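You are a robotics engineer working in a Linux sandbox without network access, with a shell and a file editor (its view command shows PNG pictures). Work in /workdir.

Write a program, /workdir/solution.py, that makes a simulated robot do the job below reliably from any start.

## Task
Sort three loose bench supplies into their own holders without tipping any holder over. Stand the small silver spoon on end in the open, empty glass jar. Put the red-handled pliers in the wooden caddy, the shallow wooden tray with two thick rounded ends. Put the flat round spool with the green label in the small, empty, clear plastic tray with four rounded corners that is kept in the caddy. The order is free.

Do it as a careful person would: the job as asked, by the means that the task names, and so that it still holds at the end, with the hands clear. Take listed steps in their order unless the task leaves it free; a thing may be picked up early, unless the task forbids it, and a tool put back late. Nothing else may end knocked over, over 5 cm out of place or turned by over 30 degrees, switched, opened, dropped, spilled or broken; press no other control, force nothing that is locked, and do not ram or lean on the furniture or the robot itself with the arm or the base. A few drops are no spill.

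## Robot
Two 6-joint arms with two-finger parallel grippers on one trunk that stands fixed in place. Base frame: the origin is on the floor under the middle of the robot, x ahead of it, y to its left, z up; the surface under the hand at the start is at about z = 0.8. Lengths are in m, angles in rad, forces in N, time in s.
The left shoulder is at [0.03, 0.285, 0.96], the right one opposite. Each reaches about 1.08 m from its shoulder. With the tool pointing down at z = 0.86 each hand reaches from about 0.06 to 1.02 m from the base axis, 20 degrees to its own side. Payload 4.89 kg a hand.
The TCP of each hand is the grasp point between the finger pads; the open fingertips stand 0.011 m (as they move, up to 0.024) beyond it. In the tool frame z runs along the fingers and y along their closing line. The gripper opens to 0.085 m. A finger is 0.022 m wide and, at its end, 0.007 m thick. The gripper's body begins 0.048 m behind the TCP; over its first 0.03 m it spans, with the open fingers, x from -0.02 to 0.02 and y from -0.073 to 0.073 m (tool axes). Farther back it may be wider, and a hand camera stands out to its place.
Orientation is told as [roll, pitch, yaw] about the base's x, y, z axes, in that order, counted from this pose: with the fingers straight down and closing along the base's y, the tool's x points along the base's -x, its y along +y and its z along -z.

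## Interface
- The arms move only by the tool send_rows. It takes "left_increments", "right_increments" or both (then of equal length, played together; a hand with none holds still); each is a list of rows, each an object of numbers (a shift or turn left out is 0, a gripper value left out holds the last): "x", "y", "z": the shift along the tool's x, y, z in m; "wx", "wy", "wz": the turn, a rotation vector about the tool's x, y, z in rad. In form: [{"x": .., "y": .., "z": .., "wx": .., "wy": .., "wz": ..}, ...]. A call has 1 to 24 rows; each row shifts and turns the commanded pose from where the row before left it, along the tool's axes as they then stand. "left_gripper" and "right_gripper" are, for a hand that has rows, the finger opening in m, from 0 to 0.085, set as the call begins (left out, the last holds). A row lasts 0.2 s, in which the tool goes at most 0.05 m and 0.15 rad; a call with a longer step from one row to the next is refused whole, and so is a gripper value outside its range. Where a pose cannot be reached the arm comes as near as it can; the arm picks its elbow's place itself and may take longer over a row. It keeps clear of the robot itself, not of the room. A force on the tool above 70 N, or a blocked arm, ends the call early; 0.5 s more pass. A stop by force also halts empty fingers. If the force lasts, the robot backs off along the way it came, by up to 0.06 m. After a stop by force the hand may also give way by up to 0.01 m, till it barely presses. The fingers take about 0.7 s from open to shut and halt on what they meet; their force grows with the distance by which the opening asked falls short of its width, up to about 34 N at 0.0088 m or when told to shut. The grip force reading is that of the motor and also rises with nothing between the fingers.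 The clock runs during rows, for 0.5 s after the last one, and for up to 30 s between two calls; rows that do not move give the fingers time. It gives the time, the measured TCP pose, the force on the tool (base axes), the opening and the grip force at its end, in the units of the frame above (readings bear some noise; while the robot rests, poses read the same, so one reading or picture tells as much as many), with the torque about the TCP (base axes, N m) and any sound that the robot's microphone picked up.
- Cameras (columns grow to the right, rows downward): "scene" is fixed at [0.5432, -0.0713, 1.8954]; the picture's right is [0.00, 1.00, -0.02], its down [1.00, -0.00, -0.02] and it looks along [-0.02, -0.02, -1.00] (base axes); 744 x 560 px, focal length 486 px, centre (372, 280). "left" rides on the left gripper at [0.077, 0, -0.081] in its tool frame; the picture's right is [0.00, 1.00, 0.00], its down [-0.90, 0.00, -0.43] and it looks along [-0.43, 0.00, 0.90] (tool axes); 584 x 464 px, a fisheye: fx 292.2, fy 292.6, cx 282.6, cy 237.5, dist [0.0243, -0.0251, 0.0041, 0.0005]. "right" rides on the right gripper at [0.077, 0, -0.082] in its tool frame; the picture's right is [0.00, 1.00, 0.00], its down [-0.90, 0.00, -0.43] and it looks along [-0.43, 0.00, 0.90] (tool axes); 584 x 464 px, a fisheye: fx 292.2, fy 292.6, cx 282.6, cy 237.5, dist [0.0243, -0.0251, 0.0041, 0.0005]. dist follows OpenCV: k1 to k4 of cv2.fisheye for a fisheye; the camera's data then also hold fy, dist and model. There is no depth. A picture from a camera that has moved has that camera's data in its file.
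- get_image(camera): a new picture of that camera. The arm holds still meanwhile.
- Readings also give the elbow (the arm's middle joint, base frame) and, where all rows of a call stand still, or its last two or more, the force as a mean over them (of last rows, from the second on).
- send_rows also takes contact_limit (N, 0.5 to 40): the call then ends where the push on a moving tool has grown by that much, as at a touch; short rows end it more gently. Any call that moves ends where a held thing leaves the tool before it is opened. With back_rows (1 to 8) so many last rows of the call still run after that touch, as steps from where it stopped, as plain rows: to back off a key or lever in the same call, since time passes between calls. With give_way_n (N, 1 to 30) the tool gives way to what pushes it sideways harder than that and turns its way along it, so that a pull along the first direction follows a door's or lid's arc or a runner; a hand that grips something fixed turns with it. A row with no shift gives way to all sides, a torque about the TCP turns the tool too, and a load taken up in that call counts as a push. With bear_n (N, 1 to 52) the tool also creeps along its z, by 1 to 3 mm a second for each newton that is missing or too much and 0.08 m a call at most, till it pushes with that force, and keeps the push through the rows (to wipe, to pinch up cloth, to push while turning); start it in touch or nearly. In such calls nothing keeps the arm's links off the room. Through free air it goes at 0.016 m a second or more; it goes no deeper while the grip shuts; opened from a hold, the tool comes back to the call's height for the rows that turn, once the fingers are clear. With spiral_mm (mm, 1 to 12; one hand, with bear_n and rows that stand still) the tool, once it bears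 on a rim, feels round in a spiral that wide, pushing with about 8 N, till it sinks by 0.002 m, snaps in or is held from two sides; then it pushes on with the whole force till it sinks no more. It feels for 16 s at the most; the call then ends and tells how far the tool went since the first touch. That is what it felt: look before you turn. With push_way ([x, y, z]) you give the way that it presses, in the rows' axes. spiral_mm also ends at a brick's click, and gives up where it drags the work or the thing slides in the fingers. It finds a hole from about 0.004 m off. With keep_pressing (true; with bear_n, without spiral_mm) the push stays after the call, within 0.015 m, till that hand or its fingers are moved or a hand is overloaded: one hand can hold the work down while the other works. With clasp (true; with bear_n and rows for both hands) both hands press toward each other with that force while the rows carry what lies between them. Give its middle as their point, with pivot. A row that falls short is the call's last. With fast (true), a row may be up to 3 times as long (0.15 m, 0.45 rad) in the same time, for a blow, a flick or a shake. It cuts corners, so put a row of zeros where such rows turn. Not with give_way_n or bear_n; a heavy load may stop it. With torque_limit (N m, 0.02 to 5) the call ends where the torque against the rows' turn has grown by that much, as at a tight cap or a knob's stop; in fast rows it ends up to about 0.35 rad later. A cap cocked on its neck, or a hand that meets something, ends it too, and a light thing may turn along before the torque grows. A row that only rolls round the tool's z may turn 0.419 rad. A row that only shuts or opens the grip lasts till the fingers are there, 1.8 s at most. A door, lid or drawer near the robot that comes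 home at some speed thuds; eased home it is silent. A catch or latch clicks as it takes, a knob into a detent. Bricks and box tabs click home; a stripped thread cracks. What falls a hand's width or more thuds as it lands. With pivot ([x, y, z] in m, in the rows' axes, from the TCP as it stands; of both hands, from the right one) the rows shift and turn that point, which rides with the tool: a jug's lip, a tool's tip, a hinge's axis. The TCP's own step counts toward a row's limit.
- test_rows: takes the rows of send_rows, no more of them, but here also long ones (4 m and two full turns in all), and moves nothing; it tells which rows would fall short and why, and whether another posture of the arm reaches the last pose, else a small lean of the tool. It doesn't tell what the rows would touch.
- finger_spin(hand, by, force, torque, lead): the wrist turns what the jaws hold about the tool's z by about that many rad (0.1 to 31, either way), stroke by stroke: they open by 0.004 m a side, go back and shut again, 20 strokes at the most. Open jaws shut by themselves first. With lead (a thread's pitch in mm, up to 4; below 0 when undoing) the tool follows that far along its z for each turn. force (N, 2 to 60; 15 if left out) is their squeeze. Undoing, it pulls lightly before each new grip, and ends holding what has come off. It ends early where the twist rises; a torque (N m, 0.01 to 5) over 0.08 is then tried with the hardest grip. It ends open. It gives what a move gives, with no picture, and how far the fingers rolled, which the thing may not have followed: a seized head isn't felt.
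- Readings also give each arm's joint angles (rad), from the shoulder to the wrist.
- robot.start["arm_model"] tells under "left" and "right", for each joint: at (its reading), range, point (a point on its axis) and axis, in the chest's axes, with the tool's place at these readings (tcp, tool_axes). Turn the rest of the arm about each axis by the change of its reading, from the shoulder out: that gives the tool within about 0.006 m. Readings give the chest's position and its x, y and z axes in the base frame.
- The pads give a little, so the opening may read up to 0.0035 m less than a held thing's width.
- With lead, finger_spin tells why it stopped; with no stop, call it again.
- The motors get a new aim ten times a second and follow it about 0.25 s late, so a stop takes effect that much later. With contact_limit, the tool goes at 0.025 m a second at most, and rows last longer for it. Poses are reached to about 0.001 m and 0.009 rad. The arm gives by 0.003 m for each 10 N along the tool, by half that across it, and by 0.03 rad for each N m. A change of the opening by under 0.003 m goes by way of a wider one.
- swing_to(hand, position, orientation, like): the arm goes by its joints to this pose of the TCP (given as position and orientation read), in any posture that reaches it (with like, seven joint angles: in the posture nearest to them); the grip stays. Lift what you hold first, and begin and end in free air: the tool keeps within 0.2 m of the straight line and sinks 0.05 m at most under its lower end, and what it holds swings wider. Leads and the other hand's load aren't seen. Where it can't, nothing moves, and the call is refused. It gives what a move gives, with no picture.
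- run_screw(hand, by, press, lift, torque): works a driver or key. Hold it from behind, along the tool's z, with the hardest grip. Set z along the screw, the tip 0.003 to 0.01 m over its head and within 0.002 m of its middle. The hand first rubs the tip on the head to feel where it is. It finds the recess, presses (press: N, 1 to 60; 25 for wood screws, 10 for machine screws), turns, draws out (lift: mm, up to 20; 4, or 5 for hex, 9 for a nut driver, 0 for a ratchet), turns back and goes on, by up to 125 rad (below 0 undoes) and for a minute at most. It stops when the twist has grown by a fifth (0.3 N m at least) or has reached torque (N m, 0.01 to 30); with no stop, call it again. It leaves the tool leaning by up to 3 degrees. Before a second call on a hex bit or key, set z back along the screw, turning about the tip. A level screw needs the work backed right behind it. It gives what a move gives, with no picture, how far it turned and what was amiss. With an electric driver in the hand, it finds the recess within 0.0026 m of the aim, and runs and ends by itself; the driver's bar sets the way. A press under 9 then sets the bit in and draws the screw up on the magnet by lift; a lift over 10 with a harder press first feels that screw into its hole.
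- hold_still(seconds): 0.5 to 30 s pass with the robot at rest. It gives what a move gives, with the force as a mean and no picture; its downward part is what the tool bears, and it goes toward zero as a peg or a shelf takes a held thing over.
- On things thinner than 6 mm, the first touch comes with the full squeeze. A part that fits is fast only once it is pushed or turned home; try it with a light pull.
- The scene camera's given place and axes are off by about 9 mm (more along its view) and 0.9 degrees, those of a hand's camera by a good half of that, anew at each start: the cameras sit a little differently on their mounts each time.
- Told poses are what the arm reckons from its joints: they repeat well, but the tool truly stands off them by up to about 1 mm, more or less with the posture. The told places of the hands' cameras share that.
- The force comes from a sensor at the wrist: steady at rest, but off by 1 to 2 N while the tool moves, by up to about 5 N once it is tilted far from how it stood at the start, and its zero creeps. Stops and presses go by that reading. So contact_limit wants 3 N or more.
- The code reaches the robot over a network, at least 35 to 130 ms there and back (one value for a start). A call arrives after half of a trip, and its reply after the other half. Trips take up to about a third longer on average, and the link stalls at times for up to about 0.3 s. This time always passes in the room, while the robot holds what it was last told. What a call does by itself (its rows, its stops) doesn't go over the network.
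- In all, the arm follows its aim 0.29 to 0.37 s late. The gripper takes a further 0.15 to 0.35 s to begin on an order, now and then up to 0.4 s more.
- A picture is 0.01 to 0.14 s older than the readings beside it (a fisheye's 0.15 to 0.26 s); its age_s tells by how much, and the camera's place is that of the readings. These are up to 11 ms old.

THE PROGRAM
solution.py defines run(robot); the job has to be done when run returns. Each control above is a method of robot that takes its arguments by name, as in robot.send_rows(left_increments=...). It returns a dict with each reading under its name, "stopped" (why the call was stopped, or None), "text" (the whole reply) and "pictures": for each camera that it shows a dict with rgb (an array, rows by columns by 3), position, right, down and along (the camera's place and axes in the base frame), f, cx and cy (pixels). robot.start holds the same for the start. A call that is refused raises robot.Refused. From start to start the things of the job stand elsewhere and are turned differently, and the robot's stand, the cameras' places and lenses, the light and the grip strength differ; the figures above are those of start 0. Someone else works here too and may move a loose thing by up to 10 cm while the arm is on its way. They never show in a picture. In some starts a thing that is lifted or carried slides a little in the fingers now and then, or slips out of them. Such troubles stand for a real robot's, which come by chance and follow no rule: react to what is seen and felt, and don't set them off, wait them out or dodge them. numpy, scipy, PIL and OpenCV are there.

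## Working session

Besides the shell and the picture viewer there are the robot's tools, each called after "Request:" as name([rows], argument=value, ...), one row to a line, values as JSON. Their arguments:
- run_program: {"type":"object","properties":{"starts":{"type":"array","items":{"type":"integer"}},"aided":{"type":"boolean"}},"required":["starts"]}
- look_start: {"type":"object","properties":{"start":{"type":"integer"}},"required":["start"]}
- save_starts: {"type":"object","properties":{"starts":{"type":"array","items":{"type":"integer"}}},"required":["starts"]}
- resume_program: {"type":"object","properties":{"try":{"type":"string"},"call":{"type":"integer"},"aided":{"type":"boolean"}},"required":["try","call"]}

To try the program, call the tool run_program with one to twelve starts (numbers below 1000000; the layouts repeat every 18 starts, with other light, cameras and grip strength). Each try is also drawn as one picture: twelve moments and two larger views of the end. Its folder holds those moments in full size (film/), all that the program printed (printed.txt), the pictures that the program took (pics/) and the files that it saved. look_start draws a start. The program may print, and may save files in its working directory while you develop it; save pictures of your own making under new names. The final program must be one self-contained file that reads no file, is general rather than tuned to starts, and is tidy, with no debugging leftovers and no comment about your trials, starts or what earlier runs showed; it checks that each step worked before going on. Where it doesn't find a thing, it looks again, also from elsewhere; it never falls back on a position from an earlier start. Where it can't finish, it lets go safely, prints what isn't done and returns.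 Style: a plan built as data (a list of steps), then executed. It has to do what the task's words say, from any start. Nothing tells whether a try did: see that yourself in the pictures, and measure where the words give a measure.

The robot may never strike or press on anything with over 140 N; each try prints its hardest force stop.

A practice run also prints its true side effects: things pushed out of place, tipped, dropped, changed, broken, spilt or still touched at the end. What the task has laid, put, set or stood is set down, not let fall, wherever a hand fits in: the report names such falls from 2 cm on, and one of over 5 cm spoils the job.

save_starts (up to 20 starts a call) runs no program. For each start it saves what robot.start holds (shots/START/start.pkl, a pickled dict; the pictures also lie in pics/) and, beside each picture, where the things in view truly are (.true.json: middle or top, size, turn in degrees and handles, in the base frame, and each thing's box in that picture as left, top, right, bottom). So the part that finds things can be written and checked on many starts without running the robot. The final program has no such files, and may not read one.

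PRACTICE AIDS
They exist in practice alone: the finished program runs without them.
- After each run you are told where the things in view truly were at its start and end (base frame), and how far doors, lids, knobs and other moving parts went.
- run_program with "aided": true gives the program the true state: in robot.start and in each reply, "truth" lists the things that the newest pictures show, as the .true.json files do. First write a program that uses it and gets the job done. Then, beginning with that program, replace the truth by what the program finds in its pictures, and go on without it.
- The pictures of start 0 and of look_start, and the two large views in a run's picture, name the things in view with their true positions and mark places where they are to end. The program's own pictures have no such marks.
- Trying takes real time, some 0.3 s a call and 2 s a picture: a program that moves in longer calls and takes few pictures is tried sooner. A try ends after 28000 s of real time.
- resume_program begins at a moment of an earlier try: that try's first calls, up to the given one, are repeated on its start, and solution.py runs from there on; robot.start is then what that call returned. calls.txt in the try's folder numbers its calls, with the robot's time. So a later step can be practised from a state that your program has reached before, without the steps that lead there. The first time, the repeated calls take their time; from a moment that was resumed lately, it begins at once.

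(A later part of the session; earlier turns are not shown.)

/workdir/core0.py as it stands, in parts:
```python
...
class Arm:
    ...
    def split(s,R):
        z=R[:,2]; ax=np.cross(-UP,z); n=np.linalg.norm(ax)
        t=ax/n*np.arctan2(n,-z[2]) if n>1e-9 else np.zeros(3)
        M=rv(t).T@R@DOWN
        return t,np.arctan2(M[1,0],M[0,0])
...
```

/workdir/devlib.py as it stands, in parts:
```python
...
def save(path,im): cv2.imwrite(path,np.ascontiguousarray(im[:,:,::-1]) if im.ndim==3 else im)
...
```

Request:
run_program(starts=[105,106,107,108,109,110,111,112,113,114,115,116])

```text
start 105: the program ran to its end; ended at 341 s after 209 calls; force stops 0; side effects: none; picture: runs/027_start105/film.png
truly, at the start (base frame, m): bead spoon middle [0.547, -0.163, 0.807], turned -168.0 degrees; empty bead jar middle [0.792, -0.197, 0.839], turned -112.0 degrees; pliers middle [0.914, -0.187, 0.808], turned 120.0 degrees; wooden caddy middle [0.571, 0.076, 0.828], turned 83.0 degrees; stretch cord spool middle [0.549, -0.262, 0.806], turned -15.0 degrees; clear spool tray middle [0.623, -0.012, 0.812], turned 83.0 degrees; ultrasonic cleaner plug middle [0.458, -0.35, 0.885], turned 90.0 degrees; cleaner lid middle [0.731, -0.4, 0.916], turned to -0.0 degrees (shut 0.0, open 100.0); ultrasonic cleaner cord middle [0.546, -0.378, 0.811]; ultrasonic cleaner middle [0.747, -0.4, 0.855], turned 90.0 degrees; tweezer leg middle [0.567, 0.167, 0.809], turned to -0.0 degrees (shut 0.0, open 2.0); steel tweezers middle [0.572, 0.169, 0.806], turned 16.0 degrees; bead reamer middle [0.616, 0.137, 0.81], turned 82.0 degrees; glue carton middle [0.651, 0.115, 0.818], turned 83.0 degrees; beading wire spool middle [0.591, 0.059, 0.812], turned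 32.0 degrees; spool plug middle [0.539, 0.035, 0.811], turned 90.0 degrees
truly, at the end (base frame, m): bead spoon middle [0.742, -0.14, 0.865], turned 167.0 degrees; empty bead jar middle [0.732, -0.138, 0.839], turned -112.0 degrees; pliers middle [0.512, 0.101, 0.813], turned -96.0 degrees; wooden caddy middle [0.57, 0.074, 0.828], turned 83.0 degrees; stretch cord spool middle [0.621, -0.014, 0.812], turned -60.0 degrees; clear spool tray middle [0.621, -0.014, 0.812], turned 83.0 degrees; ultrasonic cleaner plug middle [0.458, -0.35, 0.885], turned 90.0 degrees; needle case cap middle [0.677, -0.089, 0.818], turned 83.0 degrees; clear thread spool middle [0.545, -0.013, 0.81], turned 90.0 degrees; spool plug middle [0.538, 0.034, 0.811], turned 90.0 degrees; beading wire spool middle [0.59, 0.058, 0.812], turned 32.0 degrees; cleaner lid middle [0.731, -0.4, 0.916], turned to -0.0 degrees (shut 0.0, open 100.0); ultrasonic cleaner cord middle [0.546, -0.378, 0.811]; UV resin lamp plug middle [0.458, 0.56, 0.885], turned 90.0 degrees; glue carton middle [0.65, 0.114, 0.818], turned 82.0 degrees; bead reamer middle [0.616, 0.136, 0.81], turned 82.0 degrees
truly, parts that move: cleaner lid turns from 0 (shut) to 100 (open) degrees: -0 at the start, -0 to -0 on the way, -0 at the end; tweezer leg turns from 0 (shut) to 2 (open) degrees: -0 at the start, -0 to -0 on the way, 0 at the end; cleaner start key slides from 0 (shut) to 2 (open) mm: -0 at the start, -0 to -0 on the way, -0 at the end

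start 106: the program ran to its end; ended at 417 s after 244 calls; force stops 0; side effects: none; picture: runs/027_start106/film.png
truly, at the start (base frame, m): bead spoon middle [0.257, -0.101, 0.807], turned 27.0 degrees; empty bead jar middle [0.499, -0.142, 0.839], turned 162.0 degrees; pliers middle [0.604, -0.097, 0.808], turned -87.0 degrees; wooden caddy middle [0.371, 0.176, 0.828], turned 83.0 degrees; stretch cord spool middle [0.395, -0.141, 0.806], turned 26.0 degrees; clear spool tray middle [0.423, 0.088, 0.812], turned 83.0 degrees; cleaner lid middle [0.531, -0.3, 0.916], turned to -0.0 degrees (shut 0.0, open 100.0); leaf charm middle [0.572, 0.204, 0.812], turned 94.0 degrees; cleaner start key middle [0.631, -0.3, 0.854], slid to -0.0 (shut 0.0, open 0.002); ultrasonic cleaner middle [0.547, -0.3, 0.855], turned 90.0 degrees; teardrop blank middle [0.608, 0.165, 0.812], turned 28.0 degrees; tangle of chain middle [0.588, 0.167, 0.807], turned 90.0 degrees; tangle of chain middle [0.57, 0.191, 0.807], turned 90.0 degrees; glue carton middle [0.451, 0.215, 0.818], turned 83.0 degrees; tangle of findings middle [0.6, 0.185, 0.807], turned 90.0 degrees; tangle of findings middle [0.569, 0.229, 0.807], turned 90.0 degrees
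truly, at the end (base frame, m): bead spoon middle [0.514, -0.151, 0.872], turned 149.0 degrees; empty bead jar middle [0.499, -0.142, 0.839], turned 162.0 degrees; pliers middle [0.311, 0.203, 0.813], turned -96.0 degrees; wooden caddy middle [0.371, 0.176, 0.828], turned 83.0 degrees; stretch cord spool middle [0.423, 0.089, 0.812], turned -51.0 degrees; clear spool tray middle [0.423, 0.088, 0.812], turned 83.0 degrees; cleaner lid middle [0.531, -0.3, 0.916], turned to -0.0 degrees (shut 0.0, open 100.0); cleaner start key middle [0.631, -0.3, 0.854], slid to -0.0 (shut 0.0, open 0.002); ultrasonic cleaner middle [0.547, -0.3, 0.855], turned 90.0 degrees; needle case cap middle [0.479, 0.012, 0.818], turned 83.0 degrees; ultrasonic cleaner plug middle [0.258, -0.25, 0.885], turned 90.0 degrees; silver cuff middle [0.779, -0.235, 0.816], turned 0.0 degrees; ultrasonic cleaner cord middle [0.346, -0.278, 0.811]; long packet of beads middle [0.697, 0.039, 0.803], turned 93.0 degrees; repair tray middle [0.802, -0.301, 0.807], turned 89.0 degrees; UV lamp start key middle [0.53, 0.695, 0.892], slid to -0.0 (shut 0.0, open 0.002)
truly, parts that move: cleaner lid turns from 0 (shut) to 100 (open) degrees: -0 at the start, -0 to -0 on the way, -0 at the end; cleaner start key slides from 0 (shut) to 2 (open) mm: -0 at the start, -0 to -0 on the way, -0 at the end; UV lamp start key slides from 0 (shut) to 2 (open) mm: -0 at the start, -0 to -0 on the way, -0 at the end; tweezer leg turns from 0 (shut) to 2 (open) degrees: -0 at the start, -0 to 0.6 on the way, 0 at the end
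put the pliers in the caddy: no pliers between the fingers
stand the spoon in the jar: the spoon slipped out of the fingers

start 107: the program ran to its end; ended at 434 s after 264 calls; force stops 0; side effects: none; picture: runs/027_start107/film.png
truly, at the start (base frame, m): bead spoon middle [0.322, -0.204, 0.807], turned -14.0 degrees; empty bead jar middle [0.435, -0.079, 0.839], turned 118.0 degrees; pliers middle [0.646, -0.063, 0.808], turned -171.0 degrees; wooden caddy middle [0.371, 0.176, 0.828], turned 83.0 degrees; stretch cord spool middle [0.309, -0.101, 0.806], turned -98.0 degrees; clear spool tray middle [0.423, 0.088, 0.812], turned 83.0 degrees; cleaner lid middle [0.531, -0.3, 0.916], turned to -0.0 degrees (shut 0.0, open 100.0); ultrasonic cleaner middle [0.547, -0.3, 0.855], turned 90.0 degrees; cleaner start key middle [0.631, -0.3, 0.854], slid to -0.0 (shut 0.0, open 0.002); ultrasonic cleaner plug middle [0.258, -0.25, 0.885], turned 90.0 degrees; ultrasonic cleaner cord middle [0.346, -0.278, 0.811]; leaf charm middle [0.572, 0.204, 0.812], turned 94.0 degrees; glue carton middle [0.451, 0.215, 0.818], turned 83.0 degrees; beaded bangle middle [0.51, -0.46, 0.804], turned 90.0 degrees; small glue bottle middle [0.451, 0.223, 0.815], turned 160.0 degrees; tangle of chain middle [0.57, 0.191, 0.807], turned 90.0 degrees
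truly, at the end (base frame, m): bead spoon middle [0.445, -0.081, 0.865], turned 164.0 degrees; empty bead jar middle [0.435, -0.079, 0.839], turned 118.0 degrees; pliers middle [0.313, 0.202, 0.813], turned -93.0 degrees; wooden caddy middle [0.371, 0.175, 0.828], turned 83.0 degrees; stretch cord spool middle [0.422, 0.087, 0.812], turned -108.0 degrees; clear spool tray middle [0.423, 0.087, 0.812], turned 83.0 degrees; cleaner lid middle [0.531, -0.3, 0.916], turned to -0.0 degrees (shut 0.0, open 100.0); cleaner start key middle [0.631, -0.3, 0.854], slid to -0.0 (shut 0.0, open 0.002); ultrasonic cleaner middle [0.547, -0.3, 0.855], turned 90.0 degrees; needle case cap middle [0.479, 0.011, 0.818], turned 83.0 degrees; ultrasonic cleaner plug middle [0.258, -0.25, 0.885], turned 90.0 degrees; silver cuff middle [0.778, -0.235, 0.816], turned 0.0 degrees; ultrasonic cleaner cord middle [0.346, -0.278, 0.811]; long packet of beads middle [0.697, 0.039, 0.803], turned 93.0 degrees; repair tray middle [0.8, -0.3, 0.807], turned 90.0 degrees; water jug middle [0.68, -0.48, 0.872], turned -180.0 degrees
truly, parts that move: cleaner lid turns from 0 (shut) to 100 (open) degrees: -0 at the start, -0 to -0 on the way, -0 at the end; cleaner start key slides from 0 (shut) to 2 (open) mm: -0 at the start, -0 to -0 on the way, -0 at the end; UV lamp start key slides from 0 (shut) to 2 (open) mm: -0 at the start, -0 to -0 on the way, -0 at the end; tweezer leg turns from 0 (shut) to 2 (open) degrees: -0 at the start, -0 to 0.5 on the way, 0 at the end
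put the spool in the clear tray: no spool between the fingers
stand the spoon in the jar: the spoon slipped out of the fingers
stand the spoon in the jar: the spoon slipped out of the fingers

start 108: the program ran to its end; ended at 428 s after 257 calls; force stops 0; side effects: none; picture: runs/027_start108/film.png
truly, at the start (base frame, m): bead spoon middle [0.499, -0.236, 0.807], turned -15.0 degrees; empty bead jar middle [0.64, -0.203, 0.839], turned 142.0 degrees; pliers middle [0.879, -0.19, 0.808], turned 176.0 degrees; wooden caddy middle [0.521, 0.126, 0.828], turned 83.0 degrees; stretch cord spool middle [0.447, -0.14, 0.806], turned 78.0 degrees; clear spool tray middle [0.573, 0.038, 0.812], turned 83.0 degrees; ultrasonic cleaner plug middle [0.408, -0.3, 0.885], turned 90.0 degrees; cleaner lid middle [0.681, -0.35, 0.916], turned to -0.0 degrees (shut 0.0, open 100.0); ultrasonic cleaner cord middle [0.496, -0.328, 0.811]; spool plug middle [0.489, 0.085, 0.811], turned 90.0 degrees; clear thread spool middle [0.497, 0.038, 0.81], turned 90.0 degrees; beading wire spool middle [0.541, 0.109, 0.812], turned 32.0 degrees; bead reamer middle [0.566, 0.187, 0.81], turned 82.0 degrees; glue carton middle [0.601, 0.165, 0.818], turned 83.0 degrees; tweezer leg middle [0.517, 0.217, 0.809], turned to -0.0 degrees (shut 0.0, open 2.0); ultrasonic cleaner middle [0.697, -0.35, 0.855], turned 90.0 degrees
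truly, at the end (base frame, m): bead spoon middle [0.652, -0.216, 0.872], turned 132.0 degrees; empty bead jar middle [0.64, -0.203, 0.839], turned 142.0 degrees; pliers middle [0.461, 0.155, 0.813], turned -97.0 degrees; wooden caddy middle [0.521, 0.125, 0.828], turned 83.0 degrees; stretch cord spool middle [0.572, 0.038, 0.812], turned -89.0 degrees; clear spool tray middle [0.573, 0.038, 0.812], turned 83.0 degrees; ultrasonic cleaner plug middle [0.408, -0.3, 0.885], turned 90.0 degrees; cleaner lid middle [0.681, -0.35, 0.916], turned to -0.0 degrees (shut 0.0, open 100.0); needle case cap middle [0.629, -0.038, 0.818], turned 83.0 degrees; ultrasonic cleaner cord middle [0.496, -0.328, 0.811]; clear thread spool middle [0.497, 0.038, 0.81], turned 90.0 degrees; ultrasonic cleaner middle [0.697, -0.35, 0.855], turned 90.0 degrees; spool plug middle [0.489, 0.085, 0.811], turned 90.0 degrees; beading wire spool middle [0.541, 0.109, 0.812], turned 32.0 degrees; UV resin lamp plug middle [0.408, 0.61, 0.885], turned 90.0 degrees; cleaner start key middle [0.781, -0.35, 0.854], slid to -0.0 (shut 0.0, open 0.002)
truly, parts that move: cleaner lid turns from 0 (shut) to 100 (open) degrees: -0 at the start, -0 to -0 on the way, -0 at the end; tweezer leg turns from 0 (shut) to 2 (open) degrees: -0 at the start, -0 to 0.3 on the way, 0 at the end; cleaner start key slides from 0 (shut) to 2 (open) mm: -0 at the start, -0 to -0 on the way, -0 at the end
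put the pliers in the caddy: the pliers cannot be put in as it is held

start 109: the program ran to its end; ended at 343 s after 209 calls; force stops 0; side effects: none; picture: runs/027_start109/film.png
truly, at the start (base frame, m): bead spoon middle [0.455, -0.198, 0.807], turned -13.0 degrees; empty bead jar middle [0.798, -0.191, 0.839], turned 20.0 degrees; pliers middle [0.924, -0.104, 0.808], turned 7.0 degrees; wooden caddy middle [0.571, 0.126, 0.828], turned 83.0 degrees; stretch cord spool middle [0.621, -0.159, 0.806], turned 177.0 degrees; clear spool tray middle [0.623, 0.038, 0.812], turned 83.0 degrees; ultrasonic cleaner plug middle [0.458, -0.3, 0.885], turned 90.0 degrees; cleaner lid middle [0.731, -0.35, 0.916], turned to -0.0 degrees (shut 0.0, open 100.0); beading wire spool middle [0.591, 0.109, 0.812], turned 32.0 degrees; spool plug middle [0.539, 0.085, 0.811], turned 90.0 degrees; ultrasonic cleaner cord middle [0.546, -0.328, 0.811]; bead reamer middle [0.616, 0.187, 0.81], turned 82.0 degrees; tweezer leg middle [0.567, 0.217, 0.809], turned to -0.0 degrees (shut 0.0, open 2.0); glue carton middle [0.651, 0.165, 0.818], turned 83.0 degrees; clear thread spool middle [0.547, 0.038, 0.81], turned 90.0 degrees; steel tweezers middle [0.572, 0.218, 0.806], turned 16.0 degrees
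truly, at the end (base frame, m): bead spoon middle [0.806, -0.195, 0.865], turned 150.0 degrees; empty bead jar middle [0.797, -0.191, 0.839], turned 19.0 degrees; pliers middle [0.509, 0.15, 0.813], turned -101.0 degrees; wooden caddy middle [0.571, 0.125, 0.828], turned 83.0 degrees; stretch cord spool middle [0.624, 0.037, 0.812], turned 104.0 degrees; clear spool tray middle [0.623, 0.038, 0.812], turned 83.0 degrees; ultrasonic cleaner plug middle [0.458, -0.3, 0.885], turned 90.0 degrees; cleaner lid middle [0.731, -0.35, 0.916], turned to -0.0 degrees (shut 0.0, open 100.0); needle case cap middle [0.678, -0.038, 0.818], turned 83.0 degrees; ultrasonic cleaner cord middle [0.546, -0.328, 0.811]; clear thread spool middle [0.546, 0.038, 0.81], turned 90.0 degrees; spool plug middle [0.539, 0.085, 0.811], turned 90.0 degrees; ultrasonic cleaner middle [0.747, -0.35, 0.855], turned 90.0 degrees; UV resin lamp plug middle [0.458, 0.61, 0.885], turned 90.0 degrees; beading wire spool middle [0.591, 0.109, 0.812], turned 32.0 degrees; cleaner start key middle [0.831, -0.35, 0.854], slid to -0.0 (shut 0.0, open 0.002)
truly, parts that move: cleaner lid turns from 0 (shut) to 100 (open) degrees: -0 at the start, -0 to -0 on the way, -0 at the end; tweezer leg turns from 0 (shut) to 2 (open) degrees: -0 at the start, -0 to 1.1 on the way, 0 at the end; cleaner start key slides from 0 (shut) to 2 (open) mm: -0 at the start, -0 to -0 on the way, -0 at the end

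start 110: the program ran to its end; ended at 367 s after 223 calls; force stops 0; side effects: none; picture: runs/027_start110/film.png
truly, at the start (base frame, m): bead spoon middle [0.288, -0.143, 0.807], turned 116.0 degrees; empty bead jar middle [0.471, -0.133, 0.839], turned -52.0 degrees; pliers middle [0.802, -0.052, 0.808], turned 8.0 degrees; wooden caddy middle [0.371, 0.176, 0.828], turned 83.0 degrees; stretch cord spool middle [0.581, -0.124, 0.806], turned -77.0 degrees; clear spool tray middle [0.423, 0.088, 0.812], turned 83.0 degrees; cleaner lid middle [0.531, -0.3, 0.916], turned to -0.0 degrees (shut 0.0, open 100.0); cleaner start key middle [0.631, -0.3, 0.854], slid to -0.0 (shut 0.0, open 0.002); square glass bead middle [0.604, 0.307, 0.826], turned 164.0 degrees; petal blank middle [0.648, 0.243, 0.812], turned 15.0 degrees; leaf charm middle [0.572, 0.204, 0.812], turned 94.0 degrees; knot of rings middle [0.676, 0.264, 0.817], turned 90.0 degrees; ultrasonic cleaner middle [0.547, -0.3, 0.855], turned 90.0 degrees; empty earring card middle [0.649, 0.296, 0.816], turned 89.0 degrees; marked zip packet middle [0.544, 0.281, 0.817], turned 136.0 degrees; tangle of findings middle [0.598, 0.227, 0.807], turned 90.0 degrees
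truly, at the end (base frame, m): bead spoon middle [0.487, -0.141, 0.872], turned 153.0 degrees; empty bead jar middle [0.471, -0.133, 0.839], turned -52.0 degrees; pliers middle [0.309, 0.203, 0.813], turned -92.0 degrees; wooden caddy middle [0.371, 0.175, 0.828], turned 83.0 degrees; stretch cord spool middle [0.423, 0.088, 0.812], turned -144.0 degrees; clear spool tray middle [0.423, 0.088, 0.812], turned 83.0 degrees; cleaner lid middle [0.531, -0.3, 0.916], turned to -0.0 degrees (shut 0.0, open 100.0); cleaner start key middle [0.631, -0.3, 0.854], slid to -0.0 (shut 0.0, open 0.002); ultrasonic cleaner middle [0.547, -0.3, 0.855], turned 90.0 degrees; needle case cap middle [0.479, 0.012, 0.818], turned 83.0 degrees; ultrasonic cleaner plug middle [0.258, -0.25, 0.885], turned 90.0 degrees; silver cuff middle [0.778, -0.235, 0.816], turned 0.0 degrees; ultrasonic cleaner cord middle [0.346, -0.278, 0.811]; long packet of beads middle [0.697, 0.039, 0.803], turned 93.0 degrees; repair tray middle [0.8, -0.3, 0.807], turned 90.0 degrees; UV lamp start key middle [0.53, 0.695, 0.892], slid to -0.0 (shut 0.0, open 0.002)
truly, parts that move: cleaner lid turns from 0 (shut) to 100 (open) degrees: -0 at the start, -0 to -0 on the way, -0 at the end; cleaner start key slides from 0 (shut) to 2 (open) mm: -0 at the start, -0 to -0 on the way, -0 at the end; UV lamp start key slides from 0 (shut) to 2 (open) mm: -0 at the start, -0 to -0 on the way, -0 at the end; tweezer leg turns from 0 (shut) to 2 (open) degrees: -0 at the start, -0 to 0.6 on the way, -0 at the end
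put the spool in the clear tray: no spool between the fingers

start 111: the program ran to its end; ended at 296 s after 184 calls; force stops 0; side effects: none; picture: runs/027_start111/film.png
truly, at the start (base frame, m): bead spoon middle [0.409, -0.054, 0.807], turned 176.0 degrees; empty bead jar middle [0.62, -0.121, 0.839], turned -15.0 degrees; pliers middle [0.92, -0.079, 0.808], turned 131.0 degrees; wooden caddy middle [0.521, 0.176, 0.828], turned 83.0 degrees; stretch cord spool middle [0.509, -0.159, 0.806], turned -53.0 degrees; clear spool tray middle [0.573, 0.088, 0.812], turned 83.0 degrees; cleaner lid middle [0.681, -0.3, 0.916], turned to -0.0 degrees (shut 0.0, open 100.0); glue carton middle [0.601, 0.215, 0.818], turned 83.0 degrees; marked zip packet middle [0.694, 0.281, 0.817], turned 136.0 degrees; bead reamer middle [0.566, 0.237, 0.81], turned 82.0 degrees; tweezer leg middle [0.517, 0.267, 0.809], turned to -0.0 degrees (shut 0.0, open 2.0); steel tweezers middle [0.522, 0.269, 0.806], turned 16.0 degrees; square glass bead middle [0.754, 0.307, 0.826], turned 164.0 degrees; tangle of findings middle [0.719, 0.229, 0.807], turned 90.0 degrees; leaf charm middle [0.722, 0.204, 0.812], turned 94.0 degrees; bead box lid middle [0.768, 0.338, 0.824], turned to 180.0 degrees (shut 0.0, open 180.0)
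truly, at the end (base frame, m): bead spoon middle [0.628, -0.127, 0.865], turned 152.0 degrees; empty bead jar middle [0.62, -0.121, 0.839], turned -15.0 degrees; pliers middle [0.459, 0.197, 0.813], turned -96.0 degrees; wooden caddy middle [0.52, 0.175, 0.828], turned 83.0 degrees; stretch cord spool middle [0.573, 0.086, 0.812], turned -177.0 degrees; clear spool tray middle [0.573, 0.088, 0.812], turned 83.0 degrees; ultrasonic cleaner plug middle [0.408, -0.25, 0.885], turned 90.0 degrees; cleaner lid middle [0.681, -0.3, 0.916], turned to -0.0 degrees (shut 0.0, open 100.0); ultrasonic cleaner cord middle [0.496, -0.278, 0.811]; needle case cap middle [0.628, 0.012, 0.818], turned 83.0 degrees; ultrasonic cleaner middle [0.697, -0.3, 0.855], turned 90.0 degrees; cleaner start key middle [0.781, -0.3, 0.854], slid to -0.0 (shut 0.0, open 0.002); clear thread spool middle [0.496, 0.088, 0.81], turned 90.0 degrees; UV resin lamp plug middle [0.408, 0.66, 0.885], turned 90.0 degrees; spool plug middle [0.489, 0.135, 0.811], turned 90.0 degrees; beading wire spool middle [0.541, 0.159, 0.812], turned 32.0 degrees
truly, parts that move: cleaner lid turns from 0 (shut) to 100 (open) degrees: -0 at the start, -0 to -0 on the way, -0 at the end; tweezer leg turns from 0 (shut) to 2 (open) degrees: -0 at the start, -0 to 1.5 on the way, -0 at the end; bead box lid turns from 0 (shut) to 180 (open) degrees: 180 at the start, 180 to 180 on the way, 180 at the end; cleaner start key slides from 0 (shut) to 2 (open) mm: -0 at the start, -0 to -0 on the way, -0 at the end; felt polishing wheel turns from -3600 (shut) to 3600 (open) degrees: -3600 at the start, -3600 to -3600 on the way, -3600 at the end

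start 112: the program ran to its end; ended at 325 s after 188 calls; force stops 0; side effects: none; picture: runs/027_start112/film.png
truly, at the start (base frame, m): bead spoon middle [0.275, -0.148, 0.807], turned -42.0 degrees; empty bead jar middle [0.411, -0.181, 0.839], turned 0.0 degrees; pliers middle [0.754, -0.071, 0.808], turned -21.0 degrees; wooden caddy middle [0.371, 0.176, 0.828], turned 83.0 degrees; stretch cord spool middle [0.453, -0.09, 0.806], turned -138.0 degrees; clear spool tray middle [0.423, 0.088, 0.812], turned 83.0 degrees; cleaner lid middle [0.531, -0.3, 0.916], turned to -0.0 degrees (shut 0.0, open 100.0); leaf charm middle [0.572, 0.204, 0.812], turned 94.0 degrees; marked zip packet middle [0.544, 0.281, 0.817], turned 136.0 degrees; square glass bead middle [0.604, 0.307, 0.826], turned 164.0 degrees; tangle of findings middle [0.569, 0.229, 0.807], turned 90.0 degrees; tangle of chain middle [0.57, 0.191, 0.807], turned 90.0 degrees; filigree disc middle [0.612, 0.19, 0.812], turned 90.0 degrees; tangle of findings middle [0.598, 0.227, 0.807], turned 90.0 degrees; teardrop blank middle [0.608, 0.165, 0.812], turned 28.0 degrees; tangle of findings middle [0.6, 0.185, 0.807], turned 90.0 degrees
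truly, at the end (base frame, m): bead spoon middle [0.42, -0.187, 0.865], turned 146.0 degrees; empty bead jar middle [0.411, -0.181, 0.839], turned 0.0 degrees; pliers middle [0.312, 0.205, 0.813], turned -96.0 degrees; wooden caddy middle [0.371, 0.176, 0.828], turned 83.0 degrees; stretch cord spool middle [0.422, 0.089, 0.812], turned 113.0 degrees; clear spool tray middle [0.423, 0.088, 0.812], turned 83.0 degrees; cleaner lid middle [0.531, -0.3, 0.916], turned to -0.0 degrees (shut 0.0, open 100.0); cleaner start key middle [0.631, -0.3, 0.854], slid to -0.0 (shut 0.0, open 0.002); ultrasonic cleaner middle [0.547, -0.3, 0.855], turned 90.0 degrees; needle case cap middle [0.479, 0.012, 0.818], turned 83.0 degrees; ultrasonic cleaner plug middle [0.258, -0.25, 0.885], turned 90.0 degrees; silver cuff middle [0.778, -0.235, 0.816], turned 0.0 degrees; ultrasonic cleaner cord middle [0.346, -0.278, 0.811]; long packet of beads middle [0.697, 0.039, 0.803], turned 93.0 degrees; repair tray middle [0.8, -0.3, 0.807], turned 90.0 degrees; UV lamp start key middle [0.53, 0.695, 0.892], slid to -0.0 (shut 0.0, open 0.002)
truly, parts that move: cleaner lid turns from 0 (shut) to 100 (open) degrees: -0 at the start, -0 to -0 on the way, -0 at the end; cleaner start key slides from 0 (shut) to 2 (open) mm: -0 at the start, -0 to -0 on the way, -0 at the end; UV lamp start key slides from 0 (shut) to 2 (open) mm: -0 at the start, -0 to -0 on the way, -0 at the end; tweezer leg turns from 0 (shut) to 2 (open) degrees: -0 at the start, -0 to -0 on the way, 0 at the end

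start 113: the program ran to its end; ended at 370 s after 222 calls; force stops 0; side effects: none; picture: runs/027_start113/film.png
truly, at the start (base frame, m): bead spoon middle [0.333, -0.116, 0.807], turned 117.0 degrees; empty bead jar middle [0.597, -0.101, 0.839], turned -67.0 degrees; pliers middle [0.922, -0.078, 0.808], turned 168.0 degrees; wooden caddy middle [0.421, 0.226, 0.828], turned 83.0 degrees; stretch cord spool middle [0.471, -0.026, 0.806], turned 112.0 degrees; clear spool tray middle [0.473, 0.138, 0.812], turned 83.0 degrees; cleaner lid middle [0.581, -0.25, 0.916], turned to -0.0 degrees (shut 0.0, open 100.0); ultrasonic cleaner middle [0.597, -0.25, 0.855], turned 90.0 degrees; leaf charm middle [0.622, 0.254, 0.812], turned 94.0 degrees; marked zip packet middle [0.594, 0.331, 0.817], turned 136.0 degrees; tangle of chain middle [0.62, 0.241, 0.807], turned 90.0 degrees; teardrop blank middle [0.658, 0.215, 0.812], turned 28.0 degrees; tangle of findings middle [0.619, 0.279, 0.807], turned 90.0 degrees; square glass bead middle [0.654, 0.357, 0.826], turned 164.0 degrees; tangle of findings middle [0.65, 0.235, 0.807], turned 90.0 degrees; tangle of chain middle [0.638, 0.217, 0.807], turned 90.0 degrees
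truly, at the end (base frame, m): bead spoon middle [0.613, -0.109, 0.872], turned 150.0 degrees; empty bead jar middle [0.597, -0.101, 0.839], turned -67.0 degrees; pliers middle [0.365, 0.25, 0.813], turned -91.0 degrees; wooden caddy middle [0.421, 0.226, 0.828], turned 83.0 degrees; stretch cord spool middle [0.472, 0.139, 0.812], turned 26.0 degrees; clear spool tray middle [0.473, 0.138, 0.812], turned 83.0 degrees; cleaner lid middle [0.581, -0.25, 0.916], turned to -0.0 degrees (shut 0.0, open 100.0); ultrasonic cleaner middle [0.597, -0.25, 0.855], turned 90.0 degrees; cleaner start key middle [0.681, -0.25, 0.854], slid to -0.0 (shut 0.0, open 0.002); ultrasonic cleaner plug middle [0.308, -0.2, 0.885], turned 90.0 degrees; ultrasonic cleaner cord middle [0.396, -0.228, 0.811]; needle case cap middle [0.529, 0.062, 0.818], turned 83.0 degrees; beaded bangle middle [0.56, -0.41, 0.804], turned 90.0 degrees; silver cuff middle [0.828, -0.185, 0.816], turned 0.0 degrees; beaded bangle middle [0.47, -0.41, 0.804], turned 90.0 degrees; water jug middle [0.73, -0.43, 0.872], turned -180.0 degrees
truly, parts that move: cleaner lid turns from 0 (shut) to 100 (open) degrees: -0 at the start, -0 to -0 on the way, -0 at the end; cleaner start key slides from 0 (shut) to 2 (open) mm: -0 at the start, -0 to -0 on the way, -0 at the end; tweezer leg turns from 0 (shut) to 2 (open) degrees: -0 at the start, -0 to 1 on the way, -0 at the end
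put the spool in the clear tray: no spool between the fingers

start 114: the program ran to its end; ended at 366 s after 211 calls; force stops 0; side effects: none; picture: runs/027_start114/film.png
truly, at the start (base frame, m): bead spoon middle [0.48, -0.1, 0.807], turned 90.0 degrees; empty bead jar middle [0.646, -0.158, 0.839], turned 33.0 degrees; pliers middle [0.966, -0.103, 0.808], turned 146.0 degrees; wooden caddy middle [0.571, 0.176, 0.828], turned 83.0 degrees; stretch cord spool middle [0.554, -0.146, 0.806], turned -100.0 degrees; clear spool tray middle [0.623, 0.088, 0.812], turned 83.0 degrees; ultrasonic cleaner plug middle [0.458, -0.25, 0.885], turned 90.0 degrees; ultrasonic cleaner cord middle [0.546, -0.278, 0.811]; cleaner lid middle [0.731, -0.3, 0.916], turned to -0.0 degrees (shut 0.0, open 100.0); glue carton middle [0.651, 0.215, 0.818], turned 83.0 degrees; bead reamer middle [0.616, 0.237, 0.81], turned 82.0 degrees; tweezer leg middle [0.567, 0.267, 0.809], turned to -0.0 degrees (shut 0.0, open 2.0); ultrasonic cleaner middle [0.747, -0.3, 0.855], turned 90.0 degrees; steel tweezers middle [0.572, 0.268, 0.806], turned 16.0 degrees; beading wire spool middle [0.591, 0.159, 0.812], turned 32.0 degrees; beaded bangle middle [0.62, -0.46, 0.804], turned 90.0 degrees
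truly, at the end (base frame, m): bead spoon middle [0.658, -0.171, 0.872], turned 131.0 degrees; empty bead jar middle [0.646, -0.158, 0.839], turned 33.0 degrees; pliers middle [0.508, 0.204, 0.813], turned -98.0 degrees; wooden caddy middle [0.571, 0.176, 0.828], turned 83.0 degrees; stretch cord spool middle [0.622, 0.089, 0.812], turned -8.0 degrees; clear spool tray middle [0.623, 0.088, 0.812], turned 83.0 degrees; ultrasonic cleaner plug middle [0.458, -0.25, 0.885], turned 90.0 degrees; cleaner lid middle [0.731, -0.3, 0.916], turned to -0.0 degrees (shut 0.0, open 100.0); ultrasonic cleaner cord middle [0.546, -0.278, 0.811]; needle case cap middle [0.679, 0.012, 0.818], turned 83.0 degrees; ultrasonic cleaner middle [0.747, -0.3, 0.855], turned 90.0 degrees; clear thread spool middle [0.547, 0.088, 0.81], turned 90.0 degrees; cleaner start key middle [0.831, -0.3, 0.854], slid to -0.0 (shut 0.0, open 0.002); spool plug middle [0.539, 0.135, 0.811], turned 90.0 degrees; UV resin lamp plug middle [0.458, 0.66, 0.885], turned 90.0 degrees; beading wire spool middle [0.591, 0.159, 0.812], turned 32.0 degrees
truly, parts that move: cleaner lid turns from 0 (shut) to 100 (open) degrees: -0 at the start, -0 to -0 on the way, -0 at the end; tweezer leg turns from 0 (shut) to 2 (open) degrees: -0 at the start, -0 to 0.9 on the way, -0 at the end; cleaner start key slides from 0 (shut) to 2 (open) mm: -0 at the start, -0 to -0 on the way, -0 at the end

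start 115: the program ran to its end; ended at 325 s after 200 calls; force stops 0; side effects: none; picture: runs/027_start115/film.png
truly, at the start (base frame, m): bead spoon middle [0.444, -0.172, 0.807], turned 162.0 degrees; empty bead jar middle [0.57, -0.136, 0.839], turned -161.0 degrees; pliers middle [0.964, -0.155, 0.808], turned 139.0 degrees; wooden caddy middle [0.521, 0.126, 0.828], turned 83.0 degrees; stretch cord spool middle [0.739, -0.186, 0.806], turned -40.0 degrees; clear spool tray middle [0.573, 0.038, 0.812], turned 83.0 degrees; ultrasonic cleaner plug middle [0.408, -0.3, 0.885], turned 90.0 degrees; cleaner lid middle [0.681, -0.35, 0.916], turned to -0.0 degrees (shut 0.0, open 100.0); spool plug middle [0.489, 0.085, 0.811], turned 90.0 degrees; beading wire spool middle [0.541, 0.109, 0.812], turned 32.0 degrees; clear thread spool middle [0.497, 0.038, 0.81], turned 90.0 degrees; ultrasonic cleaner cord middle [0.496, -0.328, 0.811]; tweezer leg middle [0.517, 0.217, 0.809], turned to -0.0 degrees (shut 0.0, open 2.0); bead reamer middle [0.566, 0.187, 0.81], turned 82.0 degrees; glue carton middle [0.601, 0.165, 0.818], turned 83.0 degrees; steel tweezers middle [0.522, 0.218, 0.806], turned 16.0 degrees
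truly, at the end (base frame, m): bead spoon middle [0.572, -0.126, 0.865], turned -99.0 degrees; empty bead jar middle [0.57, -0.136, 0.839], turned -161.0 degrees; pliers middle [0.458, 0.147, 0.813], turned -96.0 degrees; wooden caddy middle [0.52, 0.125, 0.828], turned 83.0 degrees; stretch cord spool middle [0.571, 0.039, 0.812], turned -102.0 degrees; clear spool tray middle [0.572, 0.037, 0.812], turned 83.0 degrees; ultrasonic cleaner plug middle [0.408, -0.3, 0.885], turned 90.0 degrees; cleaner lid middle [0.681, -0.35, 0.916], turned to -0.0 degrees (shut 0.0, open 100.0); needle case cap middle [0.628, -0.039, 0.818], turned 83.0 degrees; ultrasonic cleaner cord middle [0.496, -0.328, 0.811]; clear thread spool middle [0.496, 0.038, 0.81], turned 90.0 degrees; ultrasonic cleaner middle [0.697, -0.35, 0.855], turned 90.0 degrees; spool plug middle [0.489, 0.084, 0.811], turned 90.0 degrees; beading wire spool middle [0.54, 0.108, 0.812], turned 32.0 degrees; UV resin lamp plug middle [0.408, 0.61, 0.885], turned 90.0 degrees; cleaner start key middle [0.781, -0.35, 0.854], slid to -0.0 (shut 0.0, open 0.002)
truly, parts that move: cleaner lid turns from 0 (shut) to 100 (open) degrees: -0 at the start, -0 to -0 on the way, -0 at the end; tweezer leg turns from 0 (shut) to 2 (open) degrees: -0 at the start, -0 to 0.3 on the way, -0 at the end; cleaner start key slides from 0 (shut) to 2 (open) mm: -0 at the start, -0 to -0 on the way, -0 at the end
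put the spool in the clear tray: no spool between the fingers

start 116: the program ran to its end; ended at 333 s after 208 calls; force stops 0; side effects: none; picture: runs/027_start116/film.png
truly, at the start (base frame, m): bead spoon middle [0.499, -0.239, 0.807], turned 87.0 degrees; empty bead jar middle [0.788, -0.228, 0.839], turned 0.0 degrees; pliers middle [0.876, -0.135, 0.808], turned 174.0 degrees; wooden caddy middle [0.571, 0.076, 0.828], turned 83.0 degrees; stretch cord spool middle [0.603, -0.217, 0.806], turned -20.0 degrees; clear spool tray middle [0.623, -0.012, 0.812], turned 83.0 degrees; ultrasonic cleaner plug middle [0.458, -0.35, 0.885], turned 90.0 degrees; cleaner lid middle [0.731, -0.4, 0.916], turned to -0.0 degrees (shut 0.0, open 100.0); spool plug middle [0.539, 0.035, 0.811], turned 90.0 degrees; clear thread spool middle [0.547, -0.011, 0.81], turned 90.0 degrees; beading wire spool middle [0.591, 0.059, 0.812], turned 32.0 degrees; tweezer leg middle [0.567, 0.167, 0.809], turned to -0.0 degrees (shut 0.0, open 2.0); steel tweezers middle [0.572, 0.169, 0.806], turned 16.0 degrees; bead reamer middle [0.616, 0.137, 0.81], turned 82.0 degrees; glue carton middle [0.651, 0.115, 0.818], turned 83.0 degrees; ultrasonic cleaner cord middle [0.546, -0.378, 0.811]
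truly, at the end (base frame, m): bead spoon middle [0.797, -0.232, 0.865], turned 154.0 degrees; empty bead jar middle [0.788, -0.228, 0.839], turned 0.0 degrees; pliers middle [0.511, 0.1, 0.813], turned -96.0 degrees; wooden caddy middle [0.571, 0.075, 0.828], turned 83.0 degrees; stretch cord spool middle [0.623, -0.012, 0.812], turned -168.0 degrees; clear spool tray middle [0.623, -0.013, 0.812], turned 83.0 degrees; ultrasonic cleaner plug middle [0.458, -0.35, 0.885], turned 90.0 degrees; needle case cap middle [0.679, -0.09, 0.818], turned 83.0 degrees; clear thread spool middle [0.547, -0.012, 0.81], turned 90.0 degrees; spool plug middle [0.539, 0.035, 0.811], turned 90.0 degrees; beading wire spool middle [0.591, 0.058, 0.812], turned 32.0 degrees; cleaner lid middle [0.731, -0.4, 0.916], turned to -0.0 degrees (shut 0.0, open 100.0); ultrasonic cleaner cord middle [0.546, -0.378, 0.811]; UV resin lamp plug middle [0.458, 0.56, 0.885], turned 90.0 degrees; glue carton middle [0.651, 0.114, 0.818], turned 83.0 degrees; ultrasonic cleaner middle [0.747, -0.4, 0.855], turned 90.0 degrees
truly, parts that move: cleaner lid turns from 0 (shut) to 100 (open) degrees: -0 at the start, -0 to -0 on the way, -0 at the end; tweezer leg turns from 0 (shut) to 2 (open) degrees: -0 at the start, -0 to 0.6 on the way, 0 at the end; cleaner start key slides from 0 (shut) to 2 (open) mm: -0 at the start, -0 to -0 on the way, -0 at the end
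```

View /workdir/runs/027_start105/film.png

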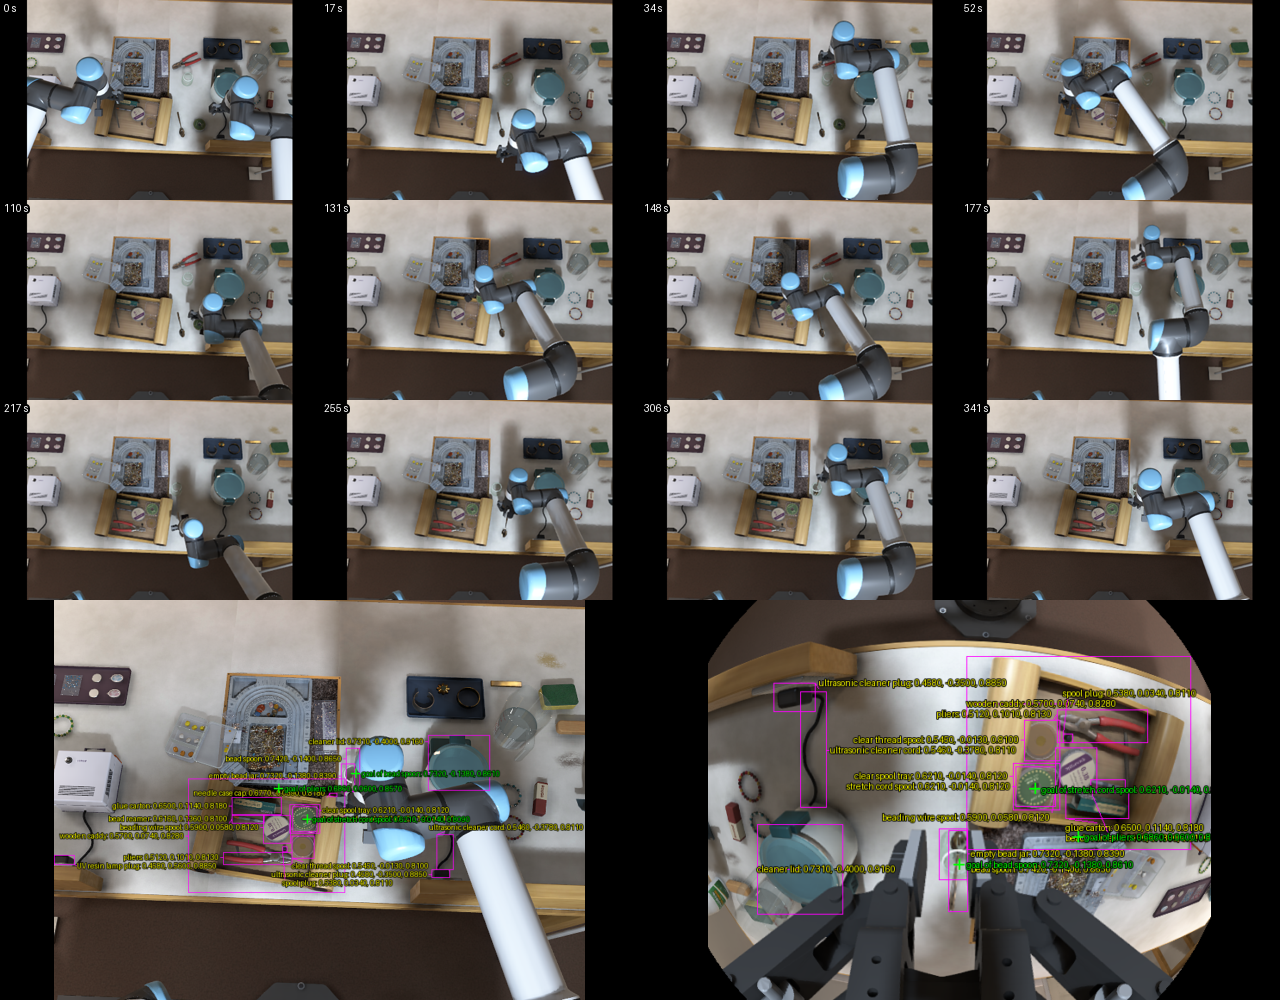

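```bash
cd /workdir && ls runs/027_start105 runs/027_start105/film && for r in $(seq 105 116); do echo "$r: $(cat runs/027_start$r/printed.txt | tr '\n' '|')"; done; head -c 1500 runs/027_start105/calls.txt; ls runs/027_start105/pics | wc -l
```

```text
runs/027_start105:
calls.txt
film
film.png
pics
printed.txt
solution.py

runs/027_start105/film:
00_0s.png
01_17s.png
02_34s.png
03_52s.png
04_110s.png
05_131s.png
06_148s.png
07_177s.png
08_217s.png
09_255s.png
10_306s.png
11_341s.png
105: 
106: put the pliers in the caddy: no pliers between the fingers|stand the spoon in the jar: the spoon slipped out of the fingers|
107: put the spool in the clear tray: no spool between the fingers|stand the spoon in the jar: the spoon slipped out of the fingers|stand the spoon in the jar: the spoon slipped out of the fingers|
108: put the pliers in the caddy: the pliers cannot be put in as it is held|
109: 
110: put the spool in the clear tray: no spool between the fingers|
111: 
112: 
113: put the spool in the clear tray: no spool between the fingers|
114: 
115: put the spool in the clear tray: no spool between the fingers|
116: 
1 2.5 s send_rows
2 6.1 s send_rows
3 7.1 s hold_still
4 7.4 s get_image
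5 10.0 s send_rows
6 11.1 s hold_still
7 11.2 s get_image
8 14.4 s send_rows
9 15.5 s hold_still
10 15.6 s get_image
11 16.9 s send_rows
12 18.0 s hold_still
13 18.1 s get_image
14 20.3 s send_rows
15 21.4 s hold_still
16 21.4 s get_image
17 22.8 s send_rows
18 23.9 s hold_still
19 23.9 s get_image
20 25.3 s send_rows
21 26.4 s hold_still
22 26.5 s get_image
23 27.8 s send_rows
24 28.9 s hold_still
25 28.9 s get_image
26 30.3 s send_rows
27 31.4 s hold_still
28 31.4 s get_image
29 32.8 s send_rows
30 33.8 s hold_still
31 33.9 s get_image
32 35.3 s send_rows
33 36.3 s hold_still
34 36.4 s get_image
35 37.8 s send_rows
36 38.9 s hold_still
37 38.9 s get_image
38 42.5 s send_rows
39 43.5 s hold_still
40 43.6 s get_image
41 46.6 s send_rows
42 47.7 s hold_still
43 47.8 s get_image
44 51.1 s send_rows
45 52.1 s hold_still
46 52.2 s get_image
47 53.8 s send_rows
48 54.8 s hold_still
49 54.9 s get_image
50 87.8 s send_rows
51 88.9 s hold_still
52 88.9 s get_image
53 91.1 s send_rows
54 92.2 s hold_still
55 92.2 s get_image
56 94.4 s send_rows
57 95.4 s hold_still
58 95.5 s get_image
59 97.6 s send_rows
60 98.7 s hold_still
61 98.7 s get_image
62 109.8 s send_rows
63 110.9 s hold_still
64 111.0 s get_image
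65 112.5 s send_rows
66 115.0 s send_rows
67 116.7 s send_rows
68 117.8 s hold_still
69 117.8 s get_image
70 119.0 s send_rows
71 121.1 s send_rows
72 122.2 s hold_still
73 122.3 s get_image
74 124.3 s send_ro124
```

```bash
cd /workdir && python - <<'P'
from PIL import Image, ImageDraw
import glob
fs=sorted(glob.glob('runs/027_start105/film/*.png'))[3:9]
ims=[Image.open(f).convert('RGB') for f in fs]; print(ims[0].size)
W,H=ims[0].size
box=(int(W*.4),int(H*.15),int(W*.85),int(H*.75))
cs=[i.crop(box).resize((450,450)) for i in ims]
M=Image.new('RGB',(1350,900))
for k,(c,f) in enumerate(zip(cs,fs)):
    ImageDraw.Draw(c).text((4,4),f.split('/')[-1],fill='red'); M.paste(c,(450*(k%3),450*(k//3)))
M.save('/tmp/jar105.png')
M=Image.new('RGB',(4*438,6*280))
for k,r in enumerate(range(105,117)):
    p=sorted(glob.glob(f'runs/027_start{r}/pics/*right.png'))
    for j,f in enumerate((p[-7],p[-2])):
        c=Image.open(f).convert('RGB').crop((73,60,511,340)); ImageDraw.Draw(c).text((4,4),str(r),fill='red')
        M.paste(c,(438*((2*k+j)%4),280*((2*k+j)//4)))
M.save('/tmp/ends.png')
P
```

```text
(640, 400)
```

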